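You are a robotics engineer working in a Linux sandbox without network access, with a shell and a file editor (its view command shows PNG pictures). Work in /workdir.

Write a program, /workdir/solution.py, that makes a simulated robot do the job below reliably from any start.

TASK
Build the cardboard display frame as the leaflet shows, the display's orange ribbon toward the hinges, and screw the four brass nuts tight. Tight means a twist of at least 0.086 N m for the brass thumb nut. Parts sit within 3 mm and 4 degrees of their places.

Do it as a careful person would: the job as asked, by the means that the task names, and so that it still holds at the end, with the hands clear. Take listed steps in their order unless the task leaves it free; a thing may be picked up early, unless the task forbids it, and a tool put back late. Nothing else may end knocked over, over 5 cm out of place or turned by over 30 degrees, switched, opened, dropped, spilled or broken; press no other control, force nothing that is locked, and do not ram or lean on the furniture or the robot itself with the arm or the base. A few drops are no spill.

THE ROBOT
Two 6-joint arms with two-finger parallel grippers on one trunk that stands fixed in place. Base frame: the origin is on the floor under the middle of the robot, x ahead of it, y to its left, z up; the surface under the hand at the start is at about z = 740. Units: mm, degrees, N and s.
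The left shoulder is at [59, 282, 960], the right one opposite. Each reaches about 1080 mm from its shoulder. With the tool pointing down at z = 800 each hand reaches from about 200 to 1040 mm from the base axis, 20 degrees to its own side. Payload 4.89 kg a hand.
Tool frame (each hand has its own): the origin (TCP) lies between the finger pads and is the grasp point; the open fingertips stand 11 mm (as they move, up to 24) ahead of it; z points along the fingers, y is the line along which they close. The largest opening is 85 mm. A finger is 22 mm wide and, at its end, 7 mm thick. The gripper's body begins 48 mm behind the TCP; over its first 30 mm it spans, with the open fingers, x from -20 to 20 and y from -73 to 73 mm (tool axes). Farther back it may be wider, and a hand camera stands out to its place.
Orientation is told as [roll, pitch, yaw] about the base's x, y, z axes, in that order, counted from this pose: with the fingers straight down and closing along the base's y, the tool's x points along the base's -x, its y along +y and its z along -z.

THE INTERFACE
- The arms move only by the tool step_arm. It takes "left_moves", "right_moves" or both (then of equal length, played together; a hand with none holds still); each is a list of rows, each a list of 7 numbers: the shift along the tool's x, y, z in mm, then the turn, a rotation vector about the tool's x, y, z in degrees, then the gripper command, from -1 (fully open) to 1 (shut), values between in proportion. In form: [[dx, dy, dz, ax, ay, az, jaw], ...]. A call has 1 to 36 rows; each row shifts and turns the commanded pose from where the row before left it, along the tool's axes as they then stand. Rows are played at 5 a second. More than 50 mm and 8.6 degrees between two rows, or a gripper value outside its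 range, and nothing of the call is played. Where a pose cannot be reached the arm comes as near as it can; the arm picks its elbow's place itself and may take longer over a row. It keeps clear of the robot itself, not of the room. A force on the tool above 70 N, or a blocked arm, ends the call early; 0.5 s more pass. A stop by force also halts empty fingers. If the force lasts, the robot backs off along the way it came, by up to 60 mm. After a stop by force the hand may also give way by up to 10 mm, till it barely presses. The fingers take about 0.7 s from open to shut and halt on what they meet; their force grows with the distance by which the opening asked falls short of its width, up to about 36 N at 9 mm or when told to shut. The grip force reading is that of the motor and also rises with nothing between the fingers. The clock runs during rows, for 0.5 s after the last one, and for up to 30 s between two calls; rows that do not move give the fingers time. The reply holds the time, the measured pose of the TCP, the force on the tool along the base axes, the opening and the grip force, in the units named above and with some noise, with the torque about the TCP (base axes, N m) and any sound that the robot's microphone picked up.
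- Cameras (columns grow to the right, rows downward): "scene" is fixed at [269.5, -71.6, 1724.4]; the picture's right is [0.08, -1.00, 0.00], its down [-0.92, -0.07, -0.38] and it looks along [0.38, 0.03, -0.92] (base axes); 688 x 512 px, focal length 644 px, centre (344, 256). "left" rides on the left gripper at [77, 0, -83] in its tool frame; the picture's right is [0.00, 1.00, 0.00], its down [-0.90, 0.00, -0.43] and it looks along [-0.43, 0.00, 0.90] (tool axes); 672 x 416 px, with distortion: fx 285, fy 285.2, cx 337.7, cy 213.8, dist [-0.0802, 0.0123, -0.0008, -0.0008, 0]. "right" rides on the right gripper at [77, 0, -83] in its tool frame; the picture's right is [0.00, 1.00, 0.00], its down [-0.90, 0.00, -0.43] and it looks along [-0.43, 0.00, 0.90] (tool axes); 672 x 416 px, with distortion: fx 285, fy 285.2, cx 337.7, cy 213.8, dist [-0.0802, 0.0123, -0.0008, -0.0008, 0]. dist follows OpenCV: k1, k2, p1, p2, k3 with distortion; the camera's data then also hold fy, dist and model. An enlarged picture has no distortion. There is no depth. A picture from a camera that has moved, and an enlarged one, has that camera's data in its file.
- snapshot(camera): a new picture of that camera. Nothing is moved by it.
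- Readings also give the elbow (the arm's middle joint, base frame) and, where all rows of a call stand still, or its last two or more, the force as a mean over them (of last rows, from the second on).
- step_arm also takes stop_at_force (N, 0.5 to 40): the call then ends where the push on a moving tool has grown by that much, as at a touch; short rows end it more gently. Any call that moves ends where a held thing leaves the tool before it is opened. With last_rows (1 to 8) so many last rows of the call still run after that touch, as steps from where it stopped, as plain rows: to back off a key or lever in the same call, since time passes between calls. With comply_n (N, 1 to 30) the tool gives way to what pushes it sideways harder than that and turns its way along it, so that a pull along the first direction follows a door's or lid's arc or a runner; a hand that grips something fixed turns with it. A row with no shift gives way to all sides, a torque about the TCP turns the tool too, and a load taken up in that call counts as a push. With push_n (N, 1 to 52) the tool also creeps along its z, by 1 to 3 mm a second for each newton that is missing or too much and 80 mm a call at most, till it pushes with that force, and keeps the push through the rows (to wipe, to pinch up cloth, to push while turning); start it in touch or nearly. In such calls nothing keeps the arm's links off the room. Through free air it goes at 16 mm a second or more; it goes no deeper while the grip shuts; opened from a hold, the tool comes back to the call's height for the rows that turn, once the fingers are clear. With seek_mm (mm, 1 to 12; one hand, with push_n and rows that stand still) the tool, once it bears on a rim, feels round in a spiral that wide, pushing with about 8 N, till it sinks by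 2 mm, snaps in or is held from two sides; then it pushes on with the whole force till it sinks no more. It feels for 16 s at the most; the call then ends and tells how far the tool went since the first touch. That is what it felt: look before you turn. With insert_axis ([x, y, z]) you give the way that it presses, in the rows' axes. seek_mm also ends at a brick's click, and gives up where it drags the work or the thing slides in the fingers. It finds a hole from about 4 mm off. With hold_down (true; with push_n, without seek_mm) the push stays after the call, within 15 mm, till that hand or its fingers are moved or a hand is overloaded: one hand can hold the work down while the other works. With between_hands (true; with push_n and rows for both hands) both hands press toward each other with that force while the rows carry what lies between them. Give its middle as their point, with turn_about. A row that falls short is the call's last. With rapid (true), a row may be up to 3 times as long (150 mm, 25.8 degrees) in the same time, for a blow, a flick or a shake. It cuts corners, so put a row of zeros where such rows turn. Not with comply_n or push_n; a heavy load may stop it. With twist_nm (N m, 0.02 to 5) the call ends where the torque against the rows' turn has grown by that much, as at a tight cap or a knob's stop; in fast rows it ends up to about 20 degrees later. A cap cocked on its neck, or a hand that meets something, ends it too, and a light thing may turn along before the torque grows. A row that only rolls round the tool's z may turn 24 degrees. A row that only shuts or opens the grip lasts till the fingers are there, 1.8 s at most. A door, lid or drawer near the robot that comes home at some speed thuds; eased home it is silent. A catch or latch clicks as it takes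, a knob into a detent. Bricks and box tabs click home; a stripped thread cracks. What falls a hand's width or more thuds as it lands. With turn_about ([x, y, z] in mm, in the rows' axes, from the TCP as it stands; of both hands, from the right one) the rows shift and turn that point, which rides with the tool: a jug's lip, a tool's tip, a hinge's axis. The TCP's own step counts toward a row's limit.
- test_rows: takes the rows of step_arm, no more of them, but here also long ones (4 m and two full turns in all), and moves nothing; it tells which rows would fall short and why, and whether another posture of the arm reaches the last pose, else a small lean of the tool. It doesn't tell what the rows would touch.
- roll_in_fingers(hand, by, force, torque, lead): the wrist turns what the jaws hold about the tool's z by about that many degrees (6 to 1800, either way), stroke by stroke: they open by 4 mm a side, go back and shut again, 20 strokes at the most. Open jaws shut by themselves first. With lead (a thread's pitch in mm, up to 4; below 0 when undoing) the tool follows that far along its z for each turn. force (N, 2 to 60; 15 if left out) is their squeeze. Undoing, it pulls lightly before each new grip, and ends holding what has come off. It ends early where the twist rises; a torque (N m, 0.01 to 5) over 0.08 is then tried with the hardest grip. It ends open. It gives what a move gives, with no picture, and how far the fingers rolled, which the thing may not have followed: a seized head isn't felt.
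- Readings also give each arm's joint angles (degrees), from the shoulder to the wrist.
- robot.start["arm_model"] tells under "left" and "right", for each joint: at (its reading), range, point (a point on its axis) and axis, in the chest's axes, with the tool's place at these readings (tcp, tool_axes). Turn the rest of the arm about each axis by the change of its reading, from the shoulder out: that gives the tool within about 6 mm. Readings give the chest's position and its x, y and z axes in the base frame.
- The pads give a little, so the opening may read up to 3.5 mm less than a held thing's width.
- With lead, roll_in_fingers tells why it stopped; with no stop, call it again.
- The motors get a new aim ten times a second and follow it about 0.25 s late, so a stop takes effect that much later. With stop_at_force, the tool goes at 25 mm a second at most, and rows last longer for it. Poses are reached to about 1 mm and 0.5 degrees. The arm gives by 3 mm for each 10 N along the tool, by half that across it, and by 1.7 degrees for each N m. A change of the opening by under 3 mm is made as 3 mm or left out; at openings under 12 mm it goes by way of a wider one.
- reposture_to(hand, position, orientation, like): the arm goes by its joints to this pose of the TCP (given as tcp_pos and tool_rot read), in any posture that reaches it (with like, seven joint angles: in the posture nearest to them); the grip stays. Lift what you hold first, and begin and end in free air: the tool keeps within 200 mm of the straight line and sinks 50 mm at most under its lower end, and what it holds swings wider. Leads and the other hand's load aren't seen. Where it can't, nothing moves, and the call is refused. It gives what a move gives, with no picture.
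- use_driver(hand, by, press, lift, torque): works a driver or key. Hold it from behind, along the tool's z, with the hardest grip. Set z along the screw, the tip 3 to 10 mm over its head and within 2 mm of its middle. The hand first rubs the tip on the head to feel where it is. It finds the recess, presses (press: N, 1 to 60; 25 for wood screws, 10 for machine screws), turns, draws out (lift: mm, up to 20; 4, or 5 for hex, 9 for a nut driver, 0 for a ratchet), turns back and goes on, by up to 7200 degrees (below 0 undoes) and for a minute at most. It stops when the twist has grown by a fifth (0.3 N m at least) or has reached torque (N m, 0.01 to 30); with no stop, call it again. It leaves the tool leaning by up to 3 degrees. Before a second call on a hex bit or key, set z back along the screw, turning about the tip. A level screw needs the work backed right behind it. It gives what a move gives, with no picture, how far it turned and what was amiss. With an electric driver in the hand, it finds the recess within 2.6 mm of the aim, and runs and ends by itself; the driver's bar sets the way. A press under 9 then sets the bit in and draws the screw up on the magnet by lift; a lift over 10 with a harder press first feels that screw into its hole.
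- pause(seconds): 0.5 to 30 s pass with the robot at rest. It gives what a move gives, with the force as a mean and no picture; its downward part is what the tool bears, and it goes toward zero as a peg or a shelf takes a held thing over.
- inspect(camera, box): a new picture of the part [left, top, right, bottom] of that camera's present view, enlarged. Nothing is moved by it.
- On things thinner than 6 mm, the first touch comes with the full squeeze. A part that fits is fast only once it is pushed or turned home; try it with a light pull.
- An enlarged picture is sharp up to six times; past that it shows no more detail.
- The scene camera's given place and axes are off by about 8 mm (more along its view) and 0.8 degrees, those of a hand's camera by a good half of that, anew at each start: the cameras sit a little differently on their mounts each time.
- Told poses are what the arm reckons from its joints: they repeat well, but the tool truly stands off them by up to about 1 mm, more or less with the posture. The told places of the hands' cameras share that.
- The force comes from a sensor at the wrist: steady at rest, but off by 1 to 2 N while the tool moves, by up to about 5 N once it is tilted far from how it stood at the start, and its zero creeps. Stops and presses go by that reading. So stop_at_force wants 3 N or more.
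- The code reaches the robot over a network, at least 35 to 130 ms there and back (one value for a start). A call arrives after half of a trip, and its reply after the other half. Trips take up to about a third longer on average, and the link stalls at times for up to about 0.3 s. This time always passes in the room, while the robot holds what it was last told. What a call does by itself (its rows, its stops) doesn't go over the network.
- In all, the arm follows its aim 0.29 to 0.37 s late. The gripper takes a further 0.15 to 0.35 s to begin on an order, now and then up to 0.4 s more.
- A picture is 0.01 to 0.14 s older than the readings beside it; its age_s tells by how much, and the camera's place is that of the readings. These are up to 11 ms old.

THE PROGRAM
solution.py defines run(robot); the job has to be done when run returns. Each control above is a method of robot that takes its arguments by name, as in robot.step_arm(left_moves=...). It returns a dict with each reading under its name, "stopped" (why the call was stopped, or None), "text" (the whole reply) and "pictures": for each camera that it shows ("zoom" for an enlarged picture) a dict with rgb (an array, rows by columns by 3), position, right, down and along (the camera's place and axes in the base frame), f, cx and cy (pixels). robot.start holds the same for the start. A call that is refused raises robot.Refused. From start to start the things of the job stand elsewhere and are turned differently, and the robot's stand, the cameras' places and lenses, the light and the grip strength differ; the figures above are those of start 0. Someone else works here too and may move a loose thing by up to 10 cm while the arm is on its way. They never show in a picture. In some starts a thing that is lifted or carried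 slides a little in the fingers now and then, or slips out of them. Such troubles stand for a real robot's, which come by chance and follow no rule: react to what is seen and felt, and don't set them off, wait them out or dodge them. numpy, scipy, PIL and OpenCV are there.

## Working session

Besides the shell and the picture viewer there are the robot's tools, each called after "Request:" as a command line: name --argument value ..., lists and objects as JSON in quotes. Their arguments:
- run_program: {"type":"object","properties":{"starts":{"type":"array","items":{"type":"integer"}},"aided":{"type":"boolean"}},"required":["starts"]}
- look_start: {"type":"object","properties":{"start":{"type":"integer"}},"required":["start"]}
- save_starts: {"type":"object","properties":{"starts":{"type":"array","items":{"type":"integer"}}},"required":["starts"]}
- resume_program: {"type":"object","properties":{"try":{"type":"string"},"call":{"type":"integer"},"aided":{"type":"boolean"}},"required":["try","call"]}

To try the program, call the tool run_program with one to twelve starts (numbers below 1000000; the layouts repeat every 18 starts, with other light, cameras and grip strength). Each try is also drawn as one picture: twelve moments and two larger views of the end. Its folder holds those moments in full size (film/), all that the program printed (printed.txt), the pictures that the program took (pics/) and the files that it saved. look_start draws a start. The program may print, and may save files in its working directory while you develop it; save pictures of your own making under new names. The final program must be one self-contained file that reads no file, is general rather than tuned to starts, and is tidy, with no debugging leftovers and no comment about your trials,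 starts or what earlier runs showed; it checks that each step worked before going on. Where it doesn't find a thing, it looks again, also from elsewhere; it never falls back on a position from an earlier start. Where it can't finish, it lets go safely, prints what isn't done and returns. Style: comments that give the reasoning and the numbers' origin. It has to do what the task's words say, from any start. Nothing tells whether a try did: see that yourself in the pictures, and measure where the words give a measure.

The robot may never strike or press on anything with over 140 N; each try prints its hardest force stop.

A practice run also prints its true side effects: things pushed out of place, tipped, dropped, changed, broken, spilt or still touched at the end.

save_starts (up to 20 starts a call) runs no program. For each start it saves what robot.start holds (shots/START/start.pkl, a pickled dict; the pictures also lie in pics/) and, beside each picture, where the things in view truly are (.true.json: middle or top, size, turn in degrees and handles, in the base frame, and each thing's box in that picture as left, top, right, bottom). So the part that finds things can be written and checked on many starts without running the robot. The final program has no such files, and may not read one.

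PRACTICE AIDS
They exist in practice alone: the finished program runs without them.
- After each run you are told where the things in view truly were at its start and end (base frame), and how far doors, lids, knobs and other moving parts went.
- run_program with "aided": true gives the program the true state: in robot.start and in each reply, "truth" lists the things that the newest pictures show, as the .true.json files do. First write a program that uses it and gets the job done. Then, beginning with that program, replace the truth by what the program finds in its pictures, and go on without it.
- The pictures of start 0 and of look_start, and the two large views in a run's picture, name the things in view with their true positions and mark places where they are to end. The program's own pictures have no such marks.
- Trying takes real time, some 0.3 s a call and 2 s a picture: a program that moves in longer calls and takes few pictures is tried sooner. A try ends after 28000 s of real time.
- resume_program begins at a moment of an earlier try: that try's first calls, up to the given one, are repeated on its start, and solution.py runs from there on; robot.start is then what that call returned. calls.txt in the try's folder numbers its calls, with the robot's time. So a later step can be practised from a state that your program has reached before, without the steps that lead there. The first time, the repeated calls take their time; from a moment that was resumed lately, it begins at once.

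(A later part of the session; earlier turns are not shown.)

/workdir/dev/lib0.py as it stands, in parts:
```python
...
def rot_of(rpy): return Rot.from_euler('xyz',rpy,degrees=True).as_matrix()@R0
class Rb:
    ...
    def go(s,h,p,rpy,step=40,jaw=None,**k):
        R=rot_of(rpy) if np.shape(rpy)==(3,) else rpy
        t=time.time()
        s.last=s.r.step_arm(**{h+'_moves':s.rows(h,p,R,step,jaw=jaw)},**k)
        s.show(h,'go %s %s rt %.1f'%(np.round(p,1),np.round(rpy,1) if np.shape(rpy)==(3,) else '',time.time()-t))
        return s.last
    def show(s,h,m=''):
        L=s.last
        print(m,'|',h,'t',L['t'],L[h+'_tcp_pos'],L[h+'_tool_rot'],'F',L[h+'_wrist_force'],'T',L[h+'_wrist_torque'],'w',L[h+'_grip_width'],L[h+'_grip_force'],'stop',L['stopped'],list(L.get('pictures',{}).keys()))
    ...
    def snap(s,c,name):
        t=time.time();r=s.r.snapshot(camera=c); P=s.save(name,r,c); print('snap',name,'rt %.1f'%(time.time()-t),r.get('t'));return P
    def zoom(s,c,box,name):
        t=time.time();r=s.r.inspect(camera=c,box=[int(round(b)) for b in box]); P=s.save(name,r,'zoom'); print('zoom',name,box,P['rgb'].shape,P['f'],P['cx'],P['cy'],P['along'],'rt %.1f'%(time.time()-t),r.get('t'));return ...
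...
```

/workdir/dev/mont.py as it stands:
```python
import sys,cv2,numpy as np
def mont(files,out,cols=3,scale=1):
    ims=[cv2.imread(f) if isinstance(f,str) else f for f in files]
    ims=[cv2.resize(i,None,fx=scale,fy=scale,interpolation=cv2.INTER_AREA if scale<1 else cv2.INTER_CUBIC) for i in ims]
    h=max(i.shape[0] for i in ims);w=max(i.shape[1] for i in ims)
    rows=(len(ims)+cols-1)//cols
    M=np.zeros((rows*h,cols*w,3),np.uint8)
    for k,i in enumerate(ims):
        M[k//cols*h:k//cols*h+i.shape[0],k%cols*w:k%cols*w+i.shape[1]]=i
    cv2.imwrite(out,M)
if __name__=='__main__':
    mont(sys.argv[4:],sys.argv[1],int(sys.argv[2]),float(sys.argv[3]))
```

Request:
run_program --starts '[7]' --aided true

```text
start 7: the program ran to its end; ended at 27 s after 39 calls; force stops 0; side effects: none; picture: runs/003_start7/film.png
truly, at the start (base frame, mm): oak back plate middle [730.0, 33.0, 756.0], turned -37.0 degrees; brown spacer sheet middle [516.0, 92.0, 754.0], turned -44.0 degrees; brown spacer sheet middle [930.0, -32.0, 754.0], turned -48.0 degrees; white frame sheet middle [849.0, -107.0, 754.0], turned -49.0 degrees; white frame sheet middle [595.0, 169.0, 754.0], turned -44.0 degrees; green bezel sheet middle [673.0, 246.0, 754.0], turned -45.0 degrees; display panel middle [811.0, 139.0, 747.0], turned -37.0 degrees; brass thumb nut middle [654.0, -118.0, 746.0], turned -140.0 degrees; brass thumb nut middle [711.0, -154.0, 746.0], turned -45.0 degrees; brass thumb nut middle [547.0, -44.0, 746.0], turned -76.0 degrees; brass thumb nut middle [581.0, -72.0, 746.0], turned 152.0 degrees; sheet rest middle [595.0, 169.0, 746.0], turned -45.0 degrees; peg strip middle [658.0, -42.0, 747.0], turned -45.0 degrees; frame leaflet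 middle [910.0, 258.0, 873.0], turned -44.0 degrees; mailer left inner wall middle [945.0, -273.0, 741.0], turned to 0.0 degrees (shut 90.0, open 0.0); sheet rest middle [889.0, -69.0, 746.0], turned -47.0 degrees
truly, at the end (base frame, mm): oak back plate middle [730.0, 33.0, 756.0], turned -37.0 degrees; brown spacer sheet middle [516.0, 92.0, 754.0], turned -44.0 degrees; brown spacer sheet middle [930.0, -32.0, 754.0], turned -48.0 degrees; white frame sheet middle [849.0, -107.0, 754.0], turned -49.0 degrees; white frame sheet middle [595.0, 169.0, 754.0], turned -44.0 degrees; green bezel sheet middle [673.0, 246.0, 754.0], turned -45.0 degrees; display panel middle [811.0, 139.0, 747.0], turned -37.0 degrees; brass thumb nut middle [654.0, -118.0, 746.0], turned -140.0 degrees; brass thumb nut middle [711.0, -154.0, 746.0], turned -45.0 degrees; brass thumb nut middle [547.0, -44.0, 746.0], turned -76.0 degrees; brass thumb nut middle [581.0, -72.0, 746.0], turned 152.0 degrees; peg strip middle [658.0, -42.0, 747.0], turned -45.0 degrees; sheet rest middle [595.0, 169.0, 746.0], turned -45.0 degrees; sheet rest middle [889.0, -69.0, 746.0], turned -47.0 degrees; mailer left inner wall middle [945.0, -273.0, 741.0], turned to 0.0 degrees (shut 90.0, open 0.0); computer box middle [1008.0, -174.0, 748.0], turned -42.0 degrees
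truly, parts that move: mailer left inner wall turns from 90 (shut) to 0 (open) degrees: 0 at the start, 0 to 0 on the way, 0 at the end; mailer left front ear turns from 90 (shut) to 0 (open) degrees: -0 at the start, -0 to -0 on the way, -0 at the end
.2, 114.9, 877.1] [0.2, 25.0, 46.1] F [-0.6, 0.4, -0.2] T [-0.04, -0.12, 0.04] w 85.2 0.1 stop None []
snap brown rt 0.6 None
zoom brown_z [226, 144, 450, 284] (416, 672, 3) 832.2 334.7 207.1 [ 0.0035  0.0088 -1.    ] rt 0.5 None
go [617.6 192.4 877.6]  rt 0.5 | right t 13.5 [594.3, 169.7, 876.6] [0.1, 25.0, 46.1] F [-0.4, -0.8, -0.2] T [0.1, -0.09, -0.01] w 85.2 0.2 stop None []
go [617.6 192.4 877.6]  rt 0.3 | right t 14.4 [594.6, 169.8, 877.0] [0.1, 24.9, 46.1] F [-0.2, 0.1, -0.5] T [-0.01, -0.04, 0.01] w 85.2 0.0 stop None []
snap white rt 0.6 None
zoom white_z [226, 144, 450, 284] (416, 672, 3) 832.2 334.7 207.1 [ 0.0057  0.0087 -1.    ] rt 0.5 None
go [657.8 230.2 880. ]  rt 0.6 | right t 16.4 [657.8, 229.8, 880.6] [-0.1, 0.2, 46.0] F [-0.5, 0.1, -0.1] T [-0.02, -0.09, -0.01] w 85.2 0.1 stop None []
go [657.8 230.2 880. ]  rt 0.4 | right t 17.3 [658.2, 230.7, 879.4] [0.0, -0.3, 46.0] F [-1.2, 0.2, -0.1] T [-0.01, -0.17, -0.01] w 85.2 0.1 stop None []
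snap green rt 0.6 None
zoom green_z [226, 144, 450, 284] (416, 672, 3) 832.2 334.7 207.1 [ 0.3022  0.3134 -0.9003] rt 0.8 None
go [797.8 121.5 874. ]  rt 1.1 | right t 19.4 [796.2, 119.0, 873.4] [0.0, -0.2, 52.6] F [-1.4, 0.2, 0.4] T [-0.01, -0.2, 0.0] w 85.2 0.0 stop None []
go [797.8 121.5 874. ]  rt 0.3 | right t 20.3 [796.0, 119.4, 873.6] [0.0, -0.1, 52.6] F [-0.6, 0.3, 0.4] T [-0.03, -0.07, 0.0] w 85.2 0.1 stop None []
snap display rt 0.7 None
zoom display_z [226, 144, 450, 284] (416, 672, 3) 832.2 334.7 207.1 [ 0.2625  0.3443 -0.9015] rt 0.5 None
go [ 647.6 -124.4  843. ]  rt 1.2 | right t 23.0 [648.4, -124.3, 842.7] [-0.2, -0.2, 45.3] F [-0.6, -0.1, 0.0] T [0.02, -0.08, -0.01] w 85.2 0.0 stop None []
go [ 647.6 -124.4  843. ]  rt 0.5 | right t 23.9 [647.9, -125.0, 842.7] [0.3, 0.1, 44.9] F [-0.7, 0.5, 0.4] T [-0.06, -0.09, 0.0] w 85.2 0.0 stop None []
snap nut rt 0.7 None
zoom nut_z [226, 144, 450, 284] (416, 672, 3) 832.2 334.7 207.1 [ 0.2995  0.3067 -0.9035] rt 0.5 None
zoom nut_zz [282, 179, 394, 249] (416, 672, 3) 1686.8 334.0 206.8 [ 0.2996  0.3067 -0.9035] rt 0.6 None
go [642.5 -57.5 870. ]  rt 0.7 | right t 25.4 [642.5, -57.2, 870.5] [-0.3, 0.2, 44.8] F [-0.3, -1.2, -0.2] T [0.18, -0.05, 0.0] w 85.2 0.0 stop None []
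go [642.5 -57.5 870. ]  rt 0.5 | right t 26.3 [642.4, -57.0, 869.1] [-0.1, -0.5, 45.3] F [-1.0, -1.1, -0.6] T [0.17, -0.15, 0.01] w 85.2 0.1 stop None []
snap pegs rt 0.7 None
zoom pegs_z [226, 144, 450, 284] (416, 672, 3) 832.2 334.7 207.1 [ 0.3081  0.3106 -0.8992] rt 0.5 None
```

```bash
cd /workdir; ls runs/003_start7 runs/003_start7/*/ ; cut -c1-900 runs/003_start7/printed.txt | head -50; cat runs/003_start7/calls.txt | head -20; cd runs/003_start7; python3 ../../dev/mont.py ../../view/a.png 2 1.3 leaflet[1-4].png
```

```text
runs/003_start7:
brown.pkl
brown.png
brown_z.pkl
brown_z.png
calls.txt
display.pkl
display.png
display_z.pkl
display_z.png
film
film.png
green.pkl
green.png
green_z.pkl
green_z.png
leaflet.pkl
leaflet.png
leaflet1.pkl
leaflet1.png
leaflet2.pkl
leaflet2.png
leaflet3.pkl
leaflet3.png
leaflet4.pkl
leaflet4.png
nut.pkl
nut.png
nut_z.pkl
nut_z.png
nut_zz.pkl
nut_zz.png
pegs.pkl
pegs.png
pegs_z.pkl
pegs_z.png
pics
plate.pkl
plate.png
plate_side.pkl
plate_side.png
plate_side_z.pkl
plate_side_z.png
plate_z.pkl
plate_z.png
printed.txt
solution.py
white.pkl
white.png
white_z.pkl
white_z.png

runs/003_start7/film/:
00_0s.png
01_0s.png
02_6s.png
03_6s.png
04_11s.png
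05_11s.png
06_16s.png
07_16s.png
08_23s.png
09_23s.png
10_27s.png
11_27s.png

runs/003_start7/pics/:
000_left.json
000_left.png
000_right.json
000_right.png
000_scene.json
000_scene.png
001_zoom.json
001_zoom.png
002_zoom.json
002_zoom.png
003_zoom.json
003_zoom.png
004_zoom.json
004_zoom.png
005_zoom.json
005_zoom.png
010_right.json
010_right.png
011_zoom.json
011_zoom.png
014_right.json
014_right.png
015_zoom.json
015_zoom.png
019_right.json
019_right.png
020_zoom.json
020_zoom.png
023_right.json
023_right.png
024_zoom.json
024_zoom.png
028_right.json
028_right.png
029_zoom.json
029_zoom.png
032_right.json
032_right.png
033_zoom.json
033_zoom.png
037_right.json
037_right.png
038_zoom.json
038_zoom.png
039_zoom.json
039_zoom.png
042_right.json
042_right.png
043_zoom.json
043_zoom.png
['Refused', '__class__', '__delattr__', '__dict__', '__dir__', '__doc__', '__eq__', '__firstlineno__', '__format__', '__ge__', '__getattr__', '__getattribute__', '__getstate__', '__gt__', '__hash__', '__init__', '__init_subclass__', '__le__', '__lt__', '__module__', '__ne__', '__new__', '__reduce__', '__reduce_ex__', '__repr__', '__setattr__', '__sizeof__', '__static_attributes__', '__str__', '__subclasshook__', '__weakref__', '_answer', '_n', 'start']
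[{'name': 'oak back plate', 'centre': [730.0, 33.0, 756.0], 'size': [154.0, 96.0, 32.0], 'yaw': -37.0, 'tilt': 0, 'foot_top_z': [740.0, 772.0]}, {'name': 'brown spacer sheet', 'centre': [516.0, 92.0, 754.0], 'size': [154.0, 78.0, 4.0], 'yaw': -44.0, 'tilt': 0, 'foot_top_z': [752.0, 756.0]}, {'name': 'brown spacer sheet', 'centre': [930.0, -32.0, 754.0], 'size': [154.0, 78.0, 4.0], 'yaw': -48.0, 'tilt': 0, 'foot_top_z': [752.0, 756.0]}, {'name': 'white frame sheet', 'centre': [849.0, -107.0, 754.0], 'size': [154.0, 78.0, 4.0], 'yaw': -49.0, 'tilt': 0, 'foot_top_z': [752.0, 756.0]}, {'name': 'white frame sheet', 'centre': [595.0, 169.0, 754.0], 'size': [154.0, 78.0, 4.0], 'yaw': -44.0, 'tilt': 0, 'foot_top_z': [752.0, 756.0]}, {'name': 'green bezel sheet', 'centre': [673.0, 246.0, 754.0], 'size': [154.0, 78.0, 4.0], 'yaw': -45.0, 'tilt': 0, 'foot_top_z': [752.0, 756.0]}, {'name': 'display 
zoom leaflet [200, 0, 500, 200] (512, 688, 3) 1613.0 330.2 587.1 [ 0.2536  0.3567 -0.8991] rt 0.6 None
zoom leaflet1 [200, 0, 350, 110] (512, 688, 3) 3226.1 660.5 1174.2 [ 0.2536  0.3567 -0.8991] rt 0.4 None
zoom leaflet2 [350, 0, 500, 110] (512, 688, 3) 3226.1 -27.5 1174.2 [ 0.2536  0.3567 -0.8991] rt 0.4 None
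zoom leaflet3 [200, 90, 350, 200] (512, 688, 3) 3226.1 660.5 765.1 [ 0.2536  0.3567 -0.8991] rt 0.5 None
zoom leaflet4 [350, 90, 500, 200] (512, 688, 3) 3226.1 -27.5 765.1 [ 0.2536  0.3567 -0.8991] rt 0.4 None
go [ 500  450 1050] [0 0 0] rt 0.5 | left t 2.1 [499.5, 450.1, 1050.4] [-0.3, -0.1, 0.0] F [-0.1, -0.2, -0.2] T [0.02, -0.03, 0.01] w 85.2 0.0 stop None []
t: 2.1
left_tcp_pos: [499.5, 450.1, 1050.4]
left_tool_rot: [-0.3, -0.1, 0.0]
left_wrist_force: [-0.1, -0.2, -0.2]
left_wrist_torque: [0.02, -0.03, 0.01]
left_grip_width: 85.2
left_grip_force: 0.0
left_joint angles: [-21.8, -8.5, 0.0, 111.5, 103.0, 89.7, -21.8]
left_elbow: [4.1, 390.0, 1380.1]
right_tcp_pos: [608.5, -280.4, 1017.2]
right_tool_rot: [0.0, 0.0, 0.0]
right_wrist_force: [-0.6, 0.7, -0.2]
right_wrist_torque: [-0.1, -0.08, 0.0]
right_grip_width: 85.2
right_grip_force: 0.1
right_joint angles: [0.6, 10.3, 0.0, 97.3, 107.6, 90.0, 0.5]
right_elbow: [136.1, -412.1, 1378.0]
left joints allow a turn about the tool's z of: [150.0, -190.0]
chest position: [0.2, -0.1, 960.1]
chest axes: [[1.0, 0.0001, 0.0], [-0.0001, 1.0, 0.0], [0.0, 0.0, 1.0]]
go [749.6  59.  871.6]  rt 0.8 | right t 5.0 [735.1, 27.3, 883.7] [-1.4, 22.8, 47.9] F [0.4, -0.5, 0.0] T [0.08, 0.01, -0.02] w 85.2 0.1 stop None []
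go [749.6  59.  871.6]  rt 0.3 | right t 5.9 [735.6, 27.9, 883.2] [-1.4, 22.7, 47.9] F [0.3, -0.5, -0.1] T [0.07, 0.01, -0.02] w 85.2 0.0 stop None []
snap plate rt 0.8 None
zoom plate_z [226, 144, 450, 284] (416, 672, 3) 832.2 334.7 207.1 [ 0.0485  0.0222 -0.9986] rt 0.5 None
go [698.   -9.5 864.1]  rt 0.8 | right t 7.9 [698.0, -8.9, 864.7] [0.3, -14.9, 52.9] F [-0.2, 0.7, 1.1] T [-0.1, 0.02, -0.03] w 85.2 0.0 stop None []
go [698.   -9.5 864.1]  rt 0.3 | right t 8.8 [697.2, -9.9, 864.0] [-0.1, -15.3, 53.0] F [-0.3, 0.3, 0.4] T [-0.03, 0.01, -0.03] w 85.2 0.1 stop None []
snap plate_side rt 0.7 None
zoom plate_side_z [226, 144, 450, 284] (416, 672, 3) 832.2 334.7 207.1 [ 0.3928  0.5216 -0.7575] rt 0.5 None
go [538.6 115.4 877.6]  rt 0.7 | right t 11.0 [537.9, 115.1, 878.0] [0.0, 24.9, 46.2] F [-0.8, 0.5, -0.3] T [-0.05, -0.13, 0.04] w 85.2 0.1 stop None []
go [538.6 115.4 877.6]  rt 0.6 | right t 11.9 [539.2, 114.9, 877.1] [0.2, 25.0, 46.1] F [-0.6, 0.4, -0.2] T [-0.04, -0.12, 0.04] w 85.2 0.1 stop None []
snap brown rt 0.6 None
zoom brown_z [226, 144, 450, 284] (416, 672, 3) 832.2 334.7 207.1 [ 0.0035  0.0088 -1.    ] rt 0.5 None
go [617.6 192.4 877.6]  rt 0.5 | right t 13.5 [594.3, 169.7, 876.6] [0.1, 25.0, 46.1] F [-0.4, -0.8, -0.2] T [0.1, -0.09, -0.01] w 85.2 0.2 stop None []
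go [617.6 192.4 877.6]  rt 0.3 | right t 14.4 [594.6, 169.8, 877.0] [0.1, 24.9, 46.1] F [-0.2, 0.1, -0.5] T [-0.01, -0.04, 0.01] w 85.2 0.0 stop None []
snap white rt 0.6 None
zoom white_z [226, 144, 450, 284] (416, 672, 3) 832.2 334.7 207.1 [ 0.0057  0.0087 -1.    ] rt 0.5 None
go [657.8 230.2 880. ]  rt 0.6 | right t 16.4 [657.8, 229.8, 880.6] [-0.1, 0.2, 46.0] F [-0.5, 0.1, -0.1] T [-0.02, -0.09, -0.01] w 85.2 0.1 stop None []
go [657.8 230.2 880. ]  rt 0.4 | right t 17.3 [658.2, 230.7, 879.4] [0.0, -0.3, 46.0] F [-1.2, 0.2, -0.1] T [-0.01, -0.17, -0.01] w 85.2 0.1 stop None []
snap green rt 0.6 None
zoom green_z [226, 144, 450, 284] (416, 672, 3) 832.2 334.7 207.1 [ 0.3022  0.3134 -0.9003] rt 0.8 None
go [797.8 121.5 874. ]  rt 1.1 | right t 19.4 [796.2, 119.0, 873.4] [0.0, -0.2, 52.6] F [-1.4, 0.2, 0.4] T [-0.01, -0.2, 0.0] w 85.2 0.0 stop None []
go [797.8 121.5 874. ]  rt 0.3 | right t 20.3 [796.0, 119.4, 873.6] [0.0, -0.1, 52.6] F [-0.6, 0.3, 0.4] T [-0.03, -0.07, 0.0] w 85.2 0.1 stop None []
1 0.1 s inspect
2 0.2 s inspect
3 0.3 s inspect
4 0.5 s inspect
5 0.6 s inspect
6 2.1 s step_arm
7 5.0 s step_arm
8 5.9 s step_arm
9 6.0 s snapshot
10 6.1 s inspect
11 7.9 s step_arm
12 8.8 s step_arm
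13 8.9 s snapshot
14 9.1 s inspect
15 11.0 s step_arm
16 11.9 s step_arm
17 12.0 s snapshot
18 12.1 s inspect
19 13.5 s step_arm
20 14.4 s step_arm
```

View /workdir/view/a.png

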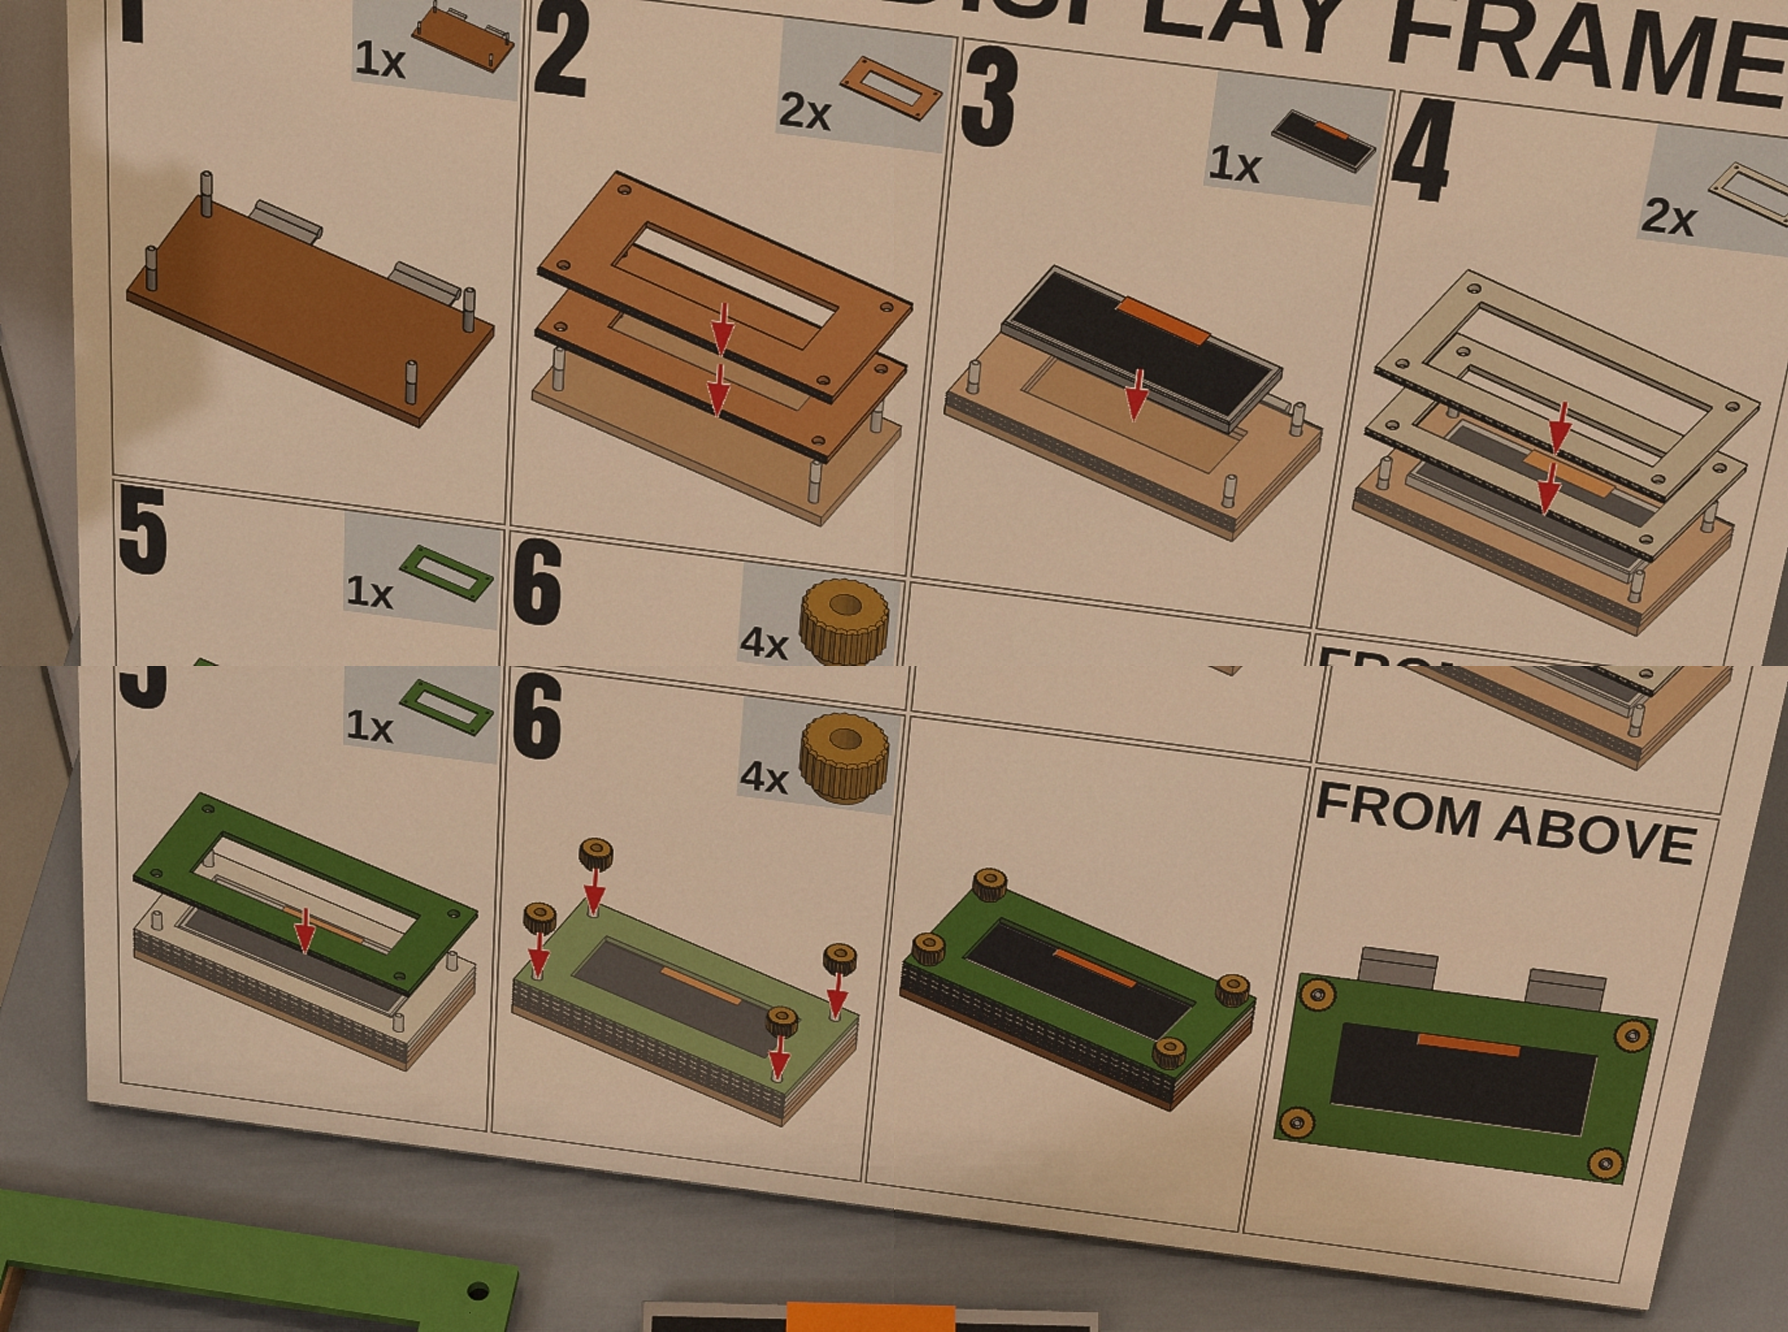

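```bash
cd /workdir/runs/003_start7; python3 ../../dev/mont.py ../../view/a.png 3 1 plate_z.png plate_side_z.png brown_z.png white_z.png green_z.png display_z.png nut_zz.png pegs_z.png plate.png
```

```text
(no output)
```

View /workdir/view/a.png

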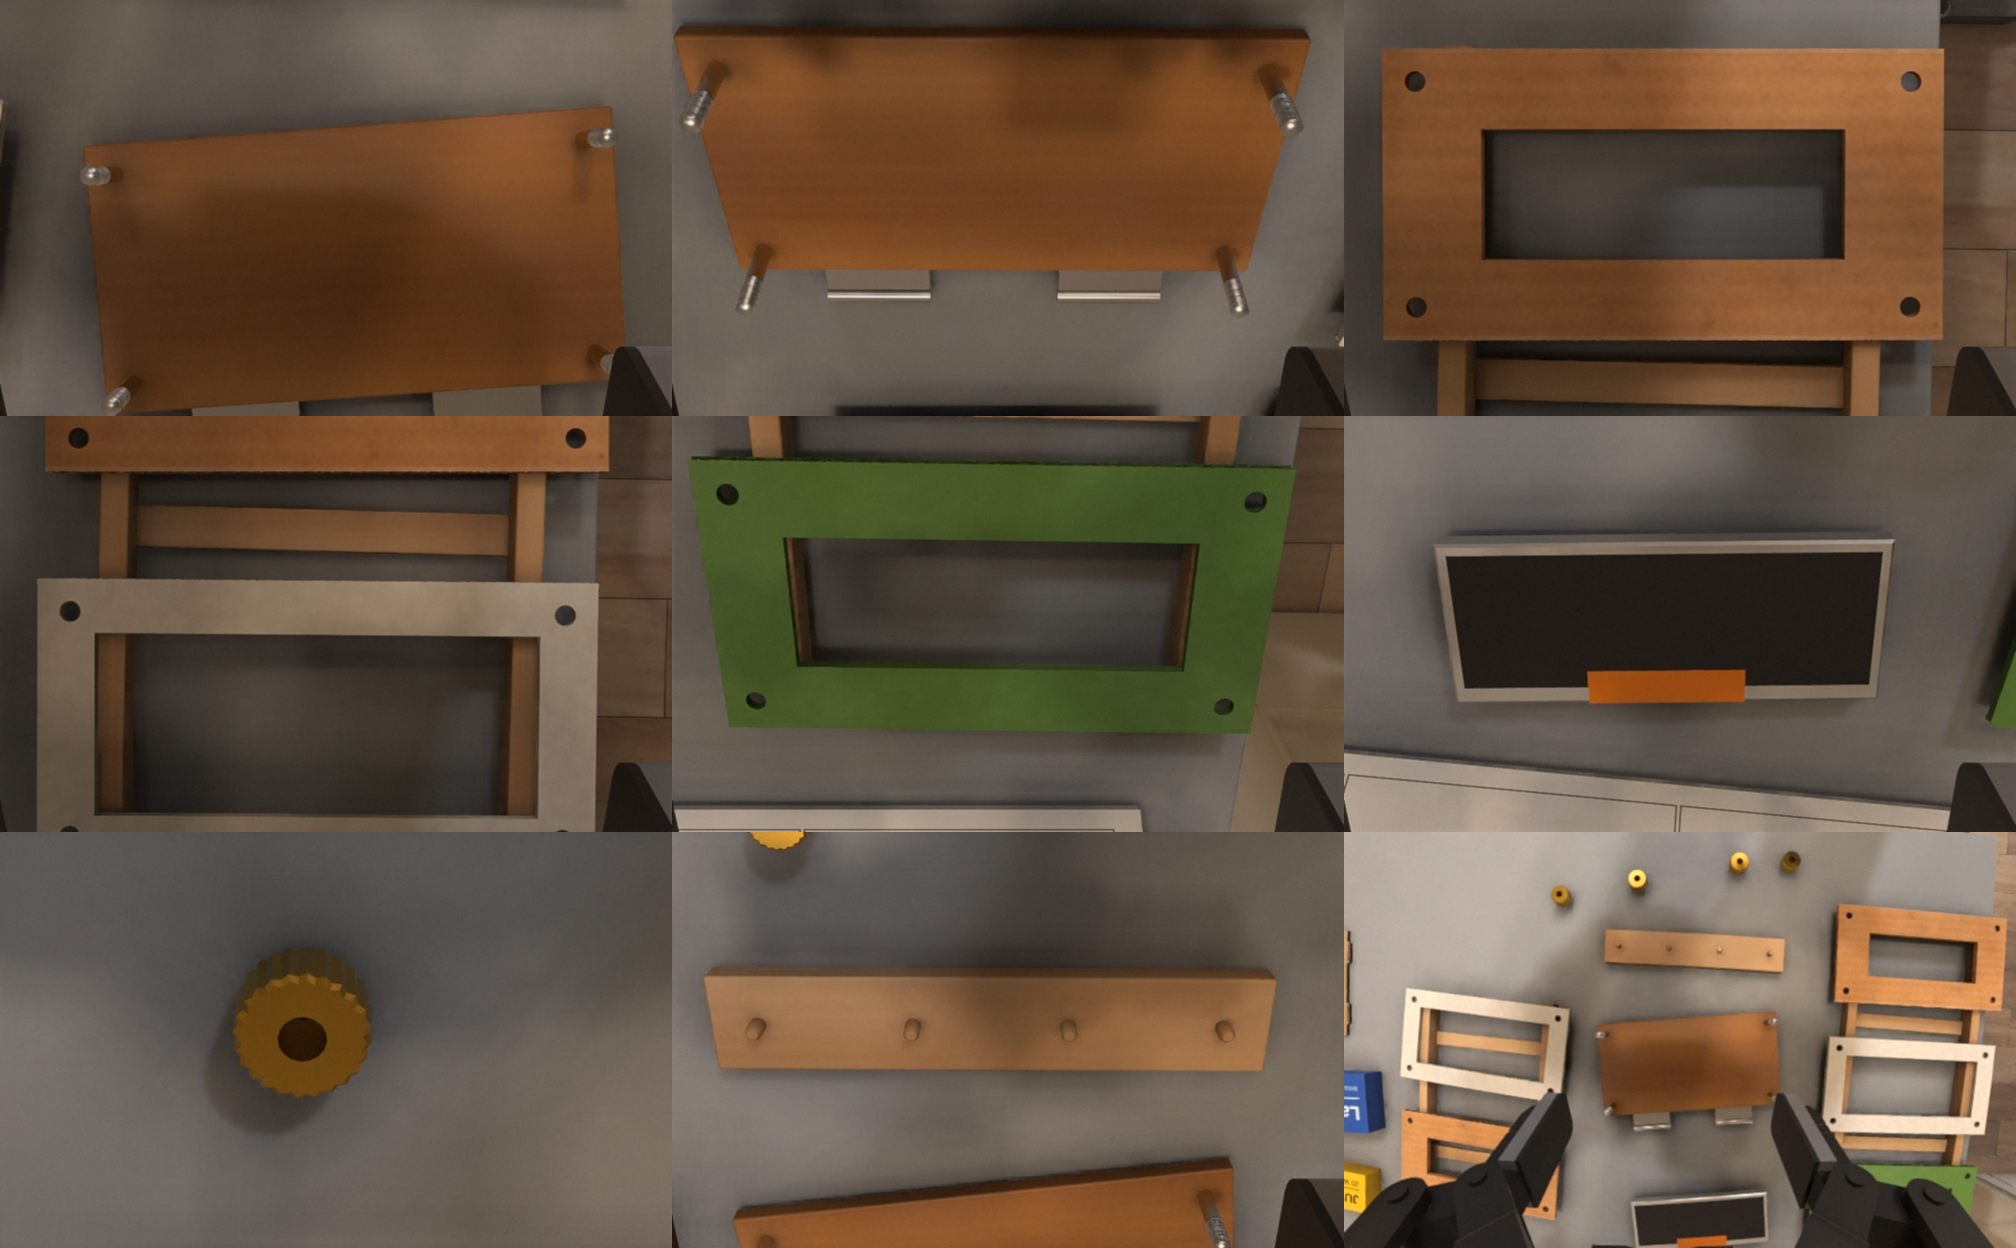

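```bash
cd /workdir; cat > dev/e2.py <<'E'
def run(robot):
    b=Rb(robot)
    h='right'
    b.go('left',[450,480,1050],[0,0,0])
    b.go(h,[560,-200,850],[0,0,20])
    def st(rows,m,**k):
        b.last=robot.step_arm(right_moves=rows,**k); b.show(h,m)
    for i in range(4): st([[0,0,0,0,0,0,-1]],'zero')
    for i in range(2): b.last=robot.pause(seconds=1); b.show(h,'pause')
    for i in range(6): st([[0.2,0,0,0,0,0,-1]],'x.2')
    for i in range(4): st([[-0.5,0,0,0,0,0,-1]],'x-.5')
    for i in range(4): st([[0,0,5,0,0,0,-1]],'z5')
    for i in range(4): st([[0,0,-5,0,0,0,-1],[0,0,0,0,0,0,-1],[0,0,0,0,0,0,-1]],'z-5')
    for i in range(3): st([[0,0,0,0,0,0.2,-1]],'rz.2')
    for i in range(3): st([[0,0,0,0,0,20,-1]],'rz20')
    print(robot.test_rows(right_moves=[[-500,0,0,0,0,0,-1]])['text'])
    print(robot.test_rows(right_moves=[[10,0,0,0,0,0,-1]]))
    for jaw in (-1,-0.8,-0.5,-0.1,0.3,0.6,1):
        b.go(h,[620,-220,780],[0,0,45],jaw=jaw)
        st([[0,0,0,0,0,0,jaw]]*3,'wait')
        st([[0,0,2,0,0,0,jaw]]*20,'touch %s'%jaw,stop_at_force=4)
        print(b.last['text'] if jaw==-1 else '')
        b.last=robot.pause(seconds=1); b.show(h,'pause')
        b.snap(h,'touch%s'%jaw)
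    b.go(h,[620,-220,880],[0,0,45],jaw=-1)
    def look(name,X,yaw,d=120,pitch=0,roll=0,half=112):
        R=rot_of([0,0,yaw])@Rot.from_euler('yx',[pitch,roll],degrees=True).as_matrix()
        al=R@np.array([-.43,0,.9]); cam=np.array(X)-al*d
        p=cam-R@np.array([77,0,-83])
        b.go('right',p,R)
        b.zoom('right',[338-half,214-half*.62,338+half,214+half*.62],name)
    k=0
    for yaw,d,pitch,roll in [(45,230,0,0),(90,230,0,0),(135,230,0,0),(0,230,0,0),(-45,230,0,0),(-90,230,0,0),(-135,230,0,0),(-45,230,25,0),(0,230,25,0),(45,230,25,0),(45,230,-20,0),(45,230,0,25),(45,230,0,-25),(45,330,0,0),(45,170,0,0)]:
        look('cal%02d'%k,[516,92,756],yaw,d,pitch,roll,half=150*230/d); k+=1
    look('disp_side',[811,139,747],53,200,-35,0)
    look('disp_side2',[811,139,747],53,200,-35,0,half=56)
    look('plate_side',[730,33,747],53,200,-35,0,half=130)
    look('nut_side',[654,-118,746],45,160,-40,0,half=56)
E
cat dev/lib0.py dev/e2.py > solution.py
```

```text
(no output)
```

Request:
run_program --starts '[7]' --aided true

```text
start 7: the program ran to its end; ended at 141 s after 108 calls; force stops 0; side effects: none; picture: runs/004_start7/film.png
truly, at the start (base frame, mm): oak back plate middle [730.0, 33.0, 756.0], turned -37.0 degrees; brown spacer sheet middle [516.0, 92.0, 754.0], turned -44.0 degrees; brown spacer sheet middle [930.0, -32.0, 754.0], turned -48.0 degrees; white frame sheet middle [849.0, -107.0, 754.0], turned -49.0 degrees; white frame sheet middle [595.0, 169.0, 754.0], turned -44.0 degrees; green bezel sheet middle [673.0, 246.0, 754.0], turned -45.0 degrees; display panel middle [811.0, 139.0, 747.0], turned -37.0 degrees; brass thumb nut middle [654.0, -118.0, 746.0], turned -140.0 degrees; brass thumb nut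 middle [711.0, -154.0, 746.0], turned -45.0 degrees; brass thumb nut middle [547.0, -44.0, 746.0], turned -76.0 degrees; brass thumb nut middle [581.0, -72.0, 746.0], turned 152.0 degrees; sheet rest middle [595.0, 169.0, 746.0], turned -45.0 degrees; peg strip middle [658.0, -42.0, 747.0], turned -45.0 degrees; frame leaflet middle [910.0, 258.0, 873.0], turned -44.0 degrees; mailer left inner wall middle [945.0, -273.0, 741.0], turned to 0.0 degrees (shut 90.0, open 0.0); sheet rest middle [889.0, -69.0, 746.0], turned -47.0 degrees
truly, at the end (base frame, mm): oak back plate middle [730.0, 33.0, 756.0], turned -37.0 degrees; brown spacer sheet middle [516.0, 92.0, 754.0], turned -44.0 degrees; brown spacer sheet middle [930.0, -32.0, 754.0], turned -48.0 degrees; white frame sheet middle [849.0, -107.0, 754.0], turned -49.0 degrees; white frame sheet middle [595.0, 169.0, 754.0], turned -44.0 degrees; green bezel sheet middle [673.0, 246.0, 754.0], turned -45.0 degrees; display panel middle [811.0, 139.0, 747.0], turned -37.0 degrees; brass thumb nut middle [654.0, -118.0, 746.0], turned -140.0 degrees; brass thumb nut middle [711.0, -154.0, 746.0], turned -45.0 degrees; brass thumb nut middle [547.0, -44.0, 746.0], turned -76.0 degrees; brass thumb nut middle [581.0, -72.0, 746.0], turned 152.0 degrees; peg strip middle [658.0, -42.0, 747.0], turned -45.0 degrees; sheet rest middle [889.0, -69.0, 746.0], turned -47.0 degrees; sheet rest middle [595.0, 169.0, 746.0], turned -45.0 degrees; mailer left inner wall middle [945.0, -273.0, 741.0], turned to 0.0 degrees (shut 90.0, open 0.0); door lever middle [750.0, 695.0, 1021.0], turned to -0.0 degrees (shut 0.0, open 40.0)
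truly, parts that move: mailer left inner wall turns from 90 (shut) to 0 (open) degrees: 0 at the start, 0 to 0 on the way, 0 at the end; door turns from 0 (shut) to 100 (open) degrees: 0 at the start, 0 to 0 on the way, 0 at the end; mailer left front ear turns from 90 (shut) to 0 (open) degrees: -0 at the start, -0 to -0 on the way, -0 at the end; mailer left wall top turns from 90 (shut) to 0 (open) degrees: 0 at the start, 0 to 0 on the way, 0 at the end; door lever turns from 0 (shut) to 40 (open) degrees: -0 at the start, -0 to -0 on the way, -0 at the end
0.9999] rt 0.6 None
go [471.5  47.5 865. ]  rt 0.6 | right t 127.1 [471.6, 47.6, 865.5] [0.0, -19.8, 44.9] F [-0.8, -0.1, 0.5] T [0.01, -0.04, -0.01] w 85.2 0.1 stop None []
zoom cal10 [188.0, 121.0, 488.0, 307.0] (416, 672, 3) 617.6 334.7 207.2 [ 0.5029  0.5022 -0.7036] rt 0.5 None
go [463.5 113.6 868.4]  rt 0.5 | right t 128.9 [463.3, 113.3, 868.0] [-25.1, 0.1, 45.0] F [-0.9, -0.9, -0.3] T [0.11, -0.1, 0.12] w 85.2 0.1 stop None []
zoom cal11 [188.0, 121.0, 488.0, 307.0] (416, 672, 3) 617.6 334.7 207.2 [ 0.5734  0.0331 -0.8186] rt 0.5 None
go [537.6  39.5 868.4]  rt 0.6 | right t 131.1 [537.6, 40.0, 868.7] [25.1, 0.1, 45.3] F [-0.8, 0.8, 0.2] T [-0.07, -0.12, -0.02] w 85.2 0.1 stop None []
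zoom cal12 [188.0, 121.0, 488.0, 307.0] (416, 672, 3) 617.6 334.7 207.2 [ 0.0279  0.5759 -0.817 ] rt 0.5 None
go [470.1  46.1 970. ]  rt 0.8 | right t 132.8 [470.4, 45.0, 969.7] [0.2, -0.2, 44.9] F [-0.9, 0.6, -0.2] T [-0.06, -0.14, 0.01] w 85.2 0.1 stop None []
zoom cal13 [233.45454545454544, 149.1818181818182, 442.54545454545456, 278.8181818181818] (416, 672, 3) 897.8 334.4 207.0 [ 0.3039  0.3089 -0.9012] rt 0.6 None
go [518.8  94.8 826. ]  rt 0.5 | right t 134.4 [518.8, 94.5, 825.4] [-0.3, 0.3, 44.9] F [-1.0, -0.5, 1.1] T [0.1, -0.16, 0.02] w 85.2 0.1 stop None []
zoom cal14 [135.05882352941177, 88.1764705882353, 540.9411764705883, 339.8235294117647] (416, 672, 3) 443.9 334.6 207.0 [ 0.3038  0.2986 -0.9048] rt 0.5 None
go [773.1  88.7 821.3]  rt 1.0 | right t 136.6 [772.3, 88.0, 822.3] [0.3, -35.1, 52.7] F [-0.9, 1.7, 0.8] T [-0.22, 0.02, -0.12] w 85.2 0.0 stop None []
zoom disp_side [226, 144.56, 450, 283.44] (416, 672, 3) 840.2 334.5 207.1 [ 0.5228  0.6969 -0.4909] rt 0.6 None
go [773.1  88.7 821.3]  rt 0.5 | right t 137.7 [773.1, 89.2, 820.3] [-0.3, -35.2, 53.1] F [-1.3, 0.6, 1.1] T [-0.1, -0.03, -0.11] w 85.2 0.0 stop None []
zoom disp_side2 [282, 179.28, 394, 248.72] (416, 672, 3) 1686.8 334.0 206.8 [ 0.5266  0.6952 -0.4894] rt 0.6 None
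go [692.1 -17.3 821.3]  rt 0.5 | right t 139.3 [693.2, -17.5, 822.3] [0.0, -35.1, 53.3] F [-0.6, 1.1, 0.3] T [-0.1, 0.04, -0.09] w 85.2 0.0 stop None []
zoom plate_side [208, 133.4, 468, 294.6] (416, 672, 3) 714.9 334.7 207.1 [ 0.5197  0.6984 -0.492 ] rt 0.5 None
go [ 630.7 -141.3  798. ]  rt 0.6 | right t 140.9 [629.7, -140.7, 798.3] [0.3, -39.9, 44.7] F [-0.1, 1.4, 0.6] T [-0.14, 0.14, -0.08] w 85.2 0.0 stop None []
zoom nut_side [282, 179.28, 394, 248.72] (416, 672, 3) 1686.8 334.0 206.8 [ 0.6421  0.6429 -0.4175] rt 0.7 None
```

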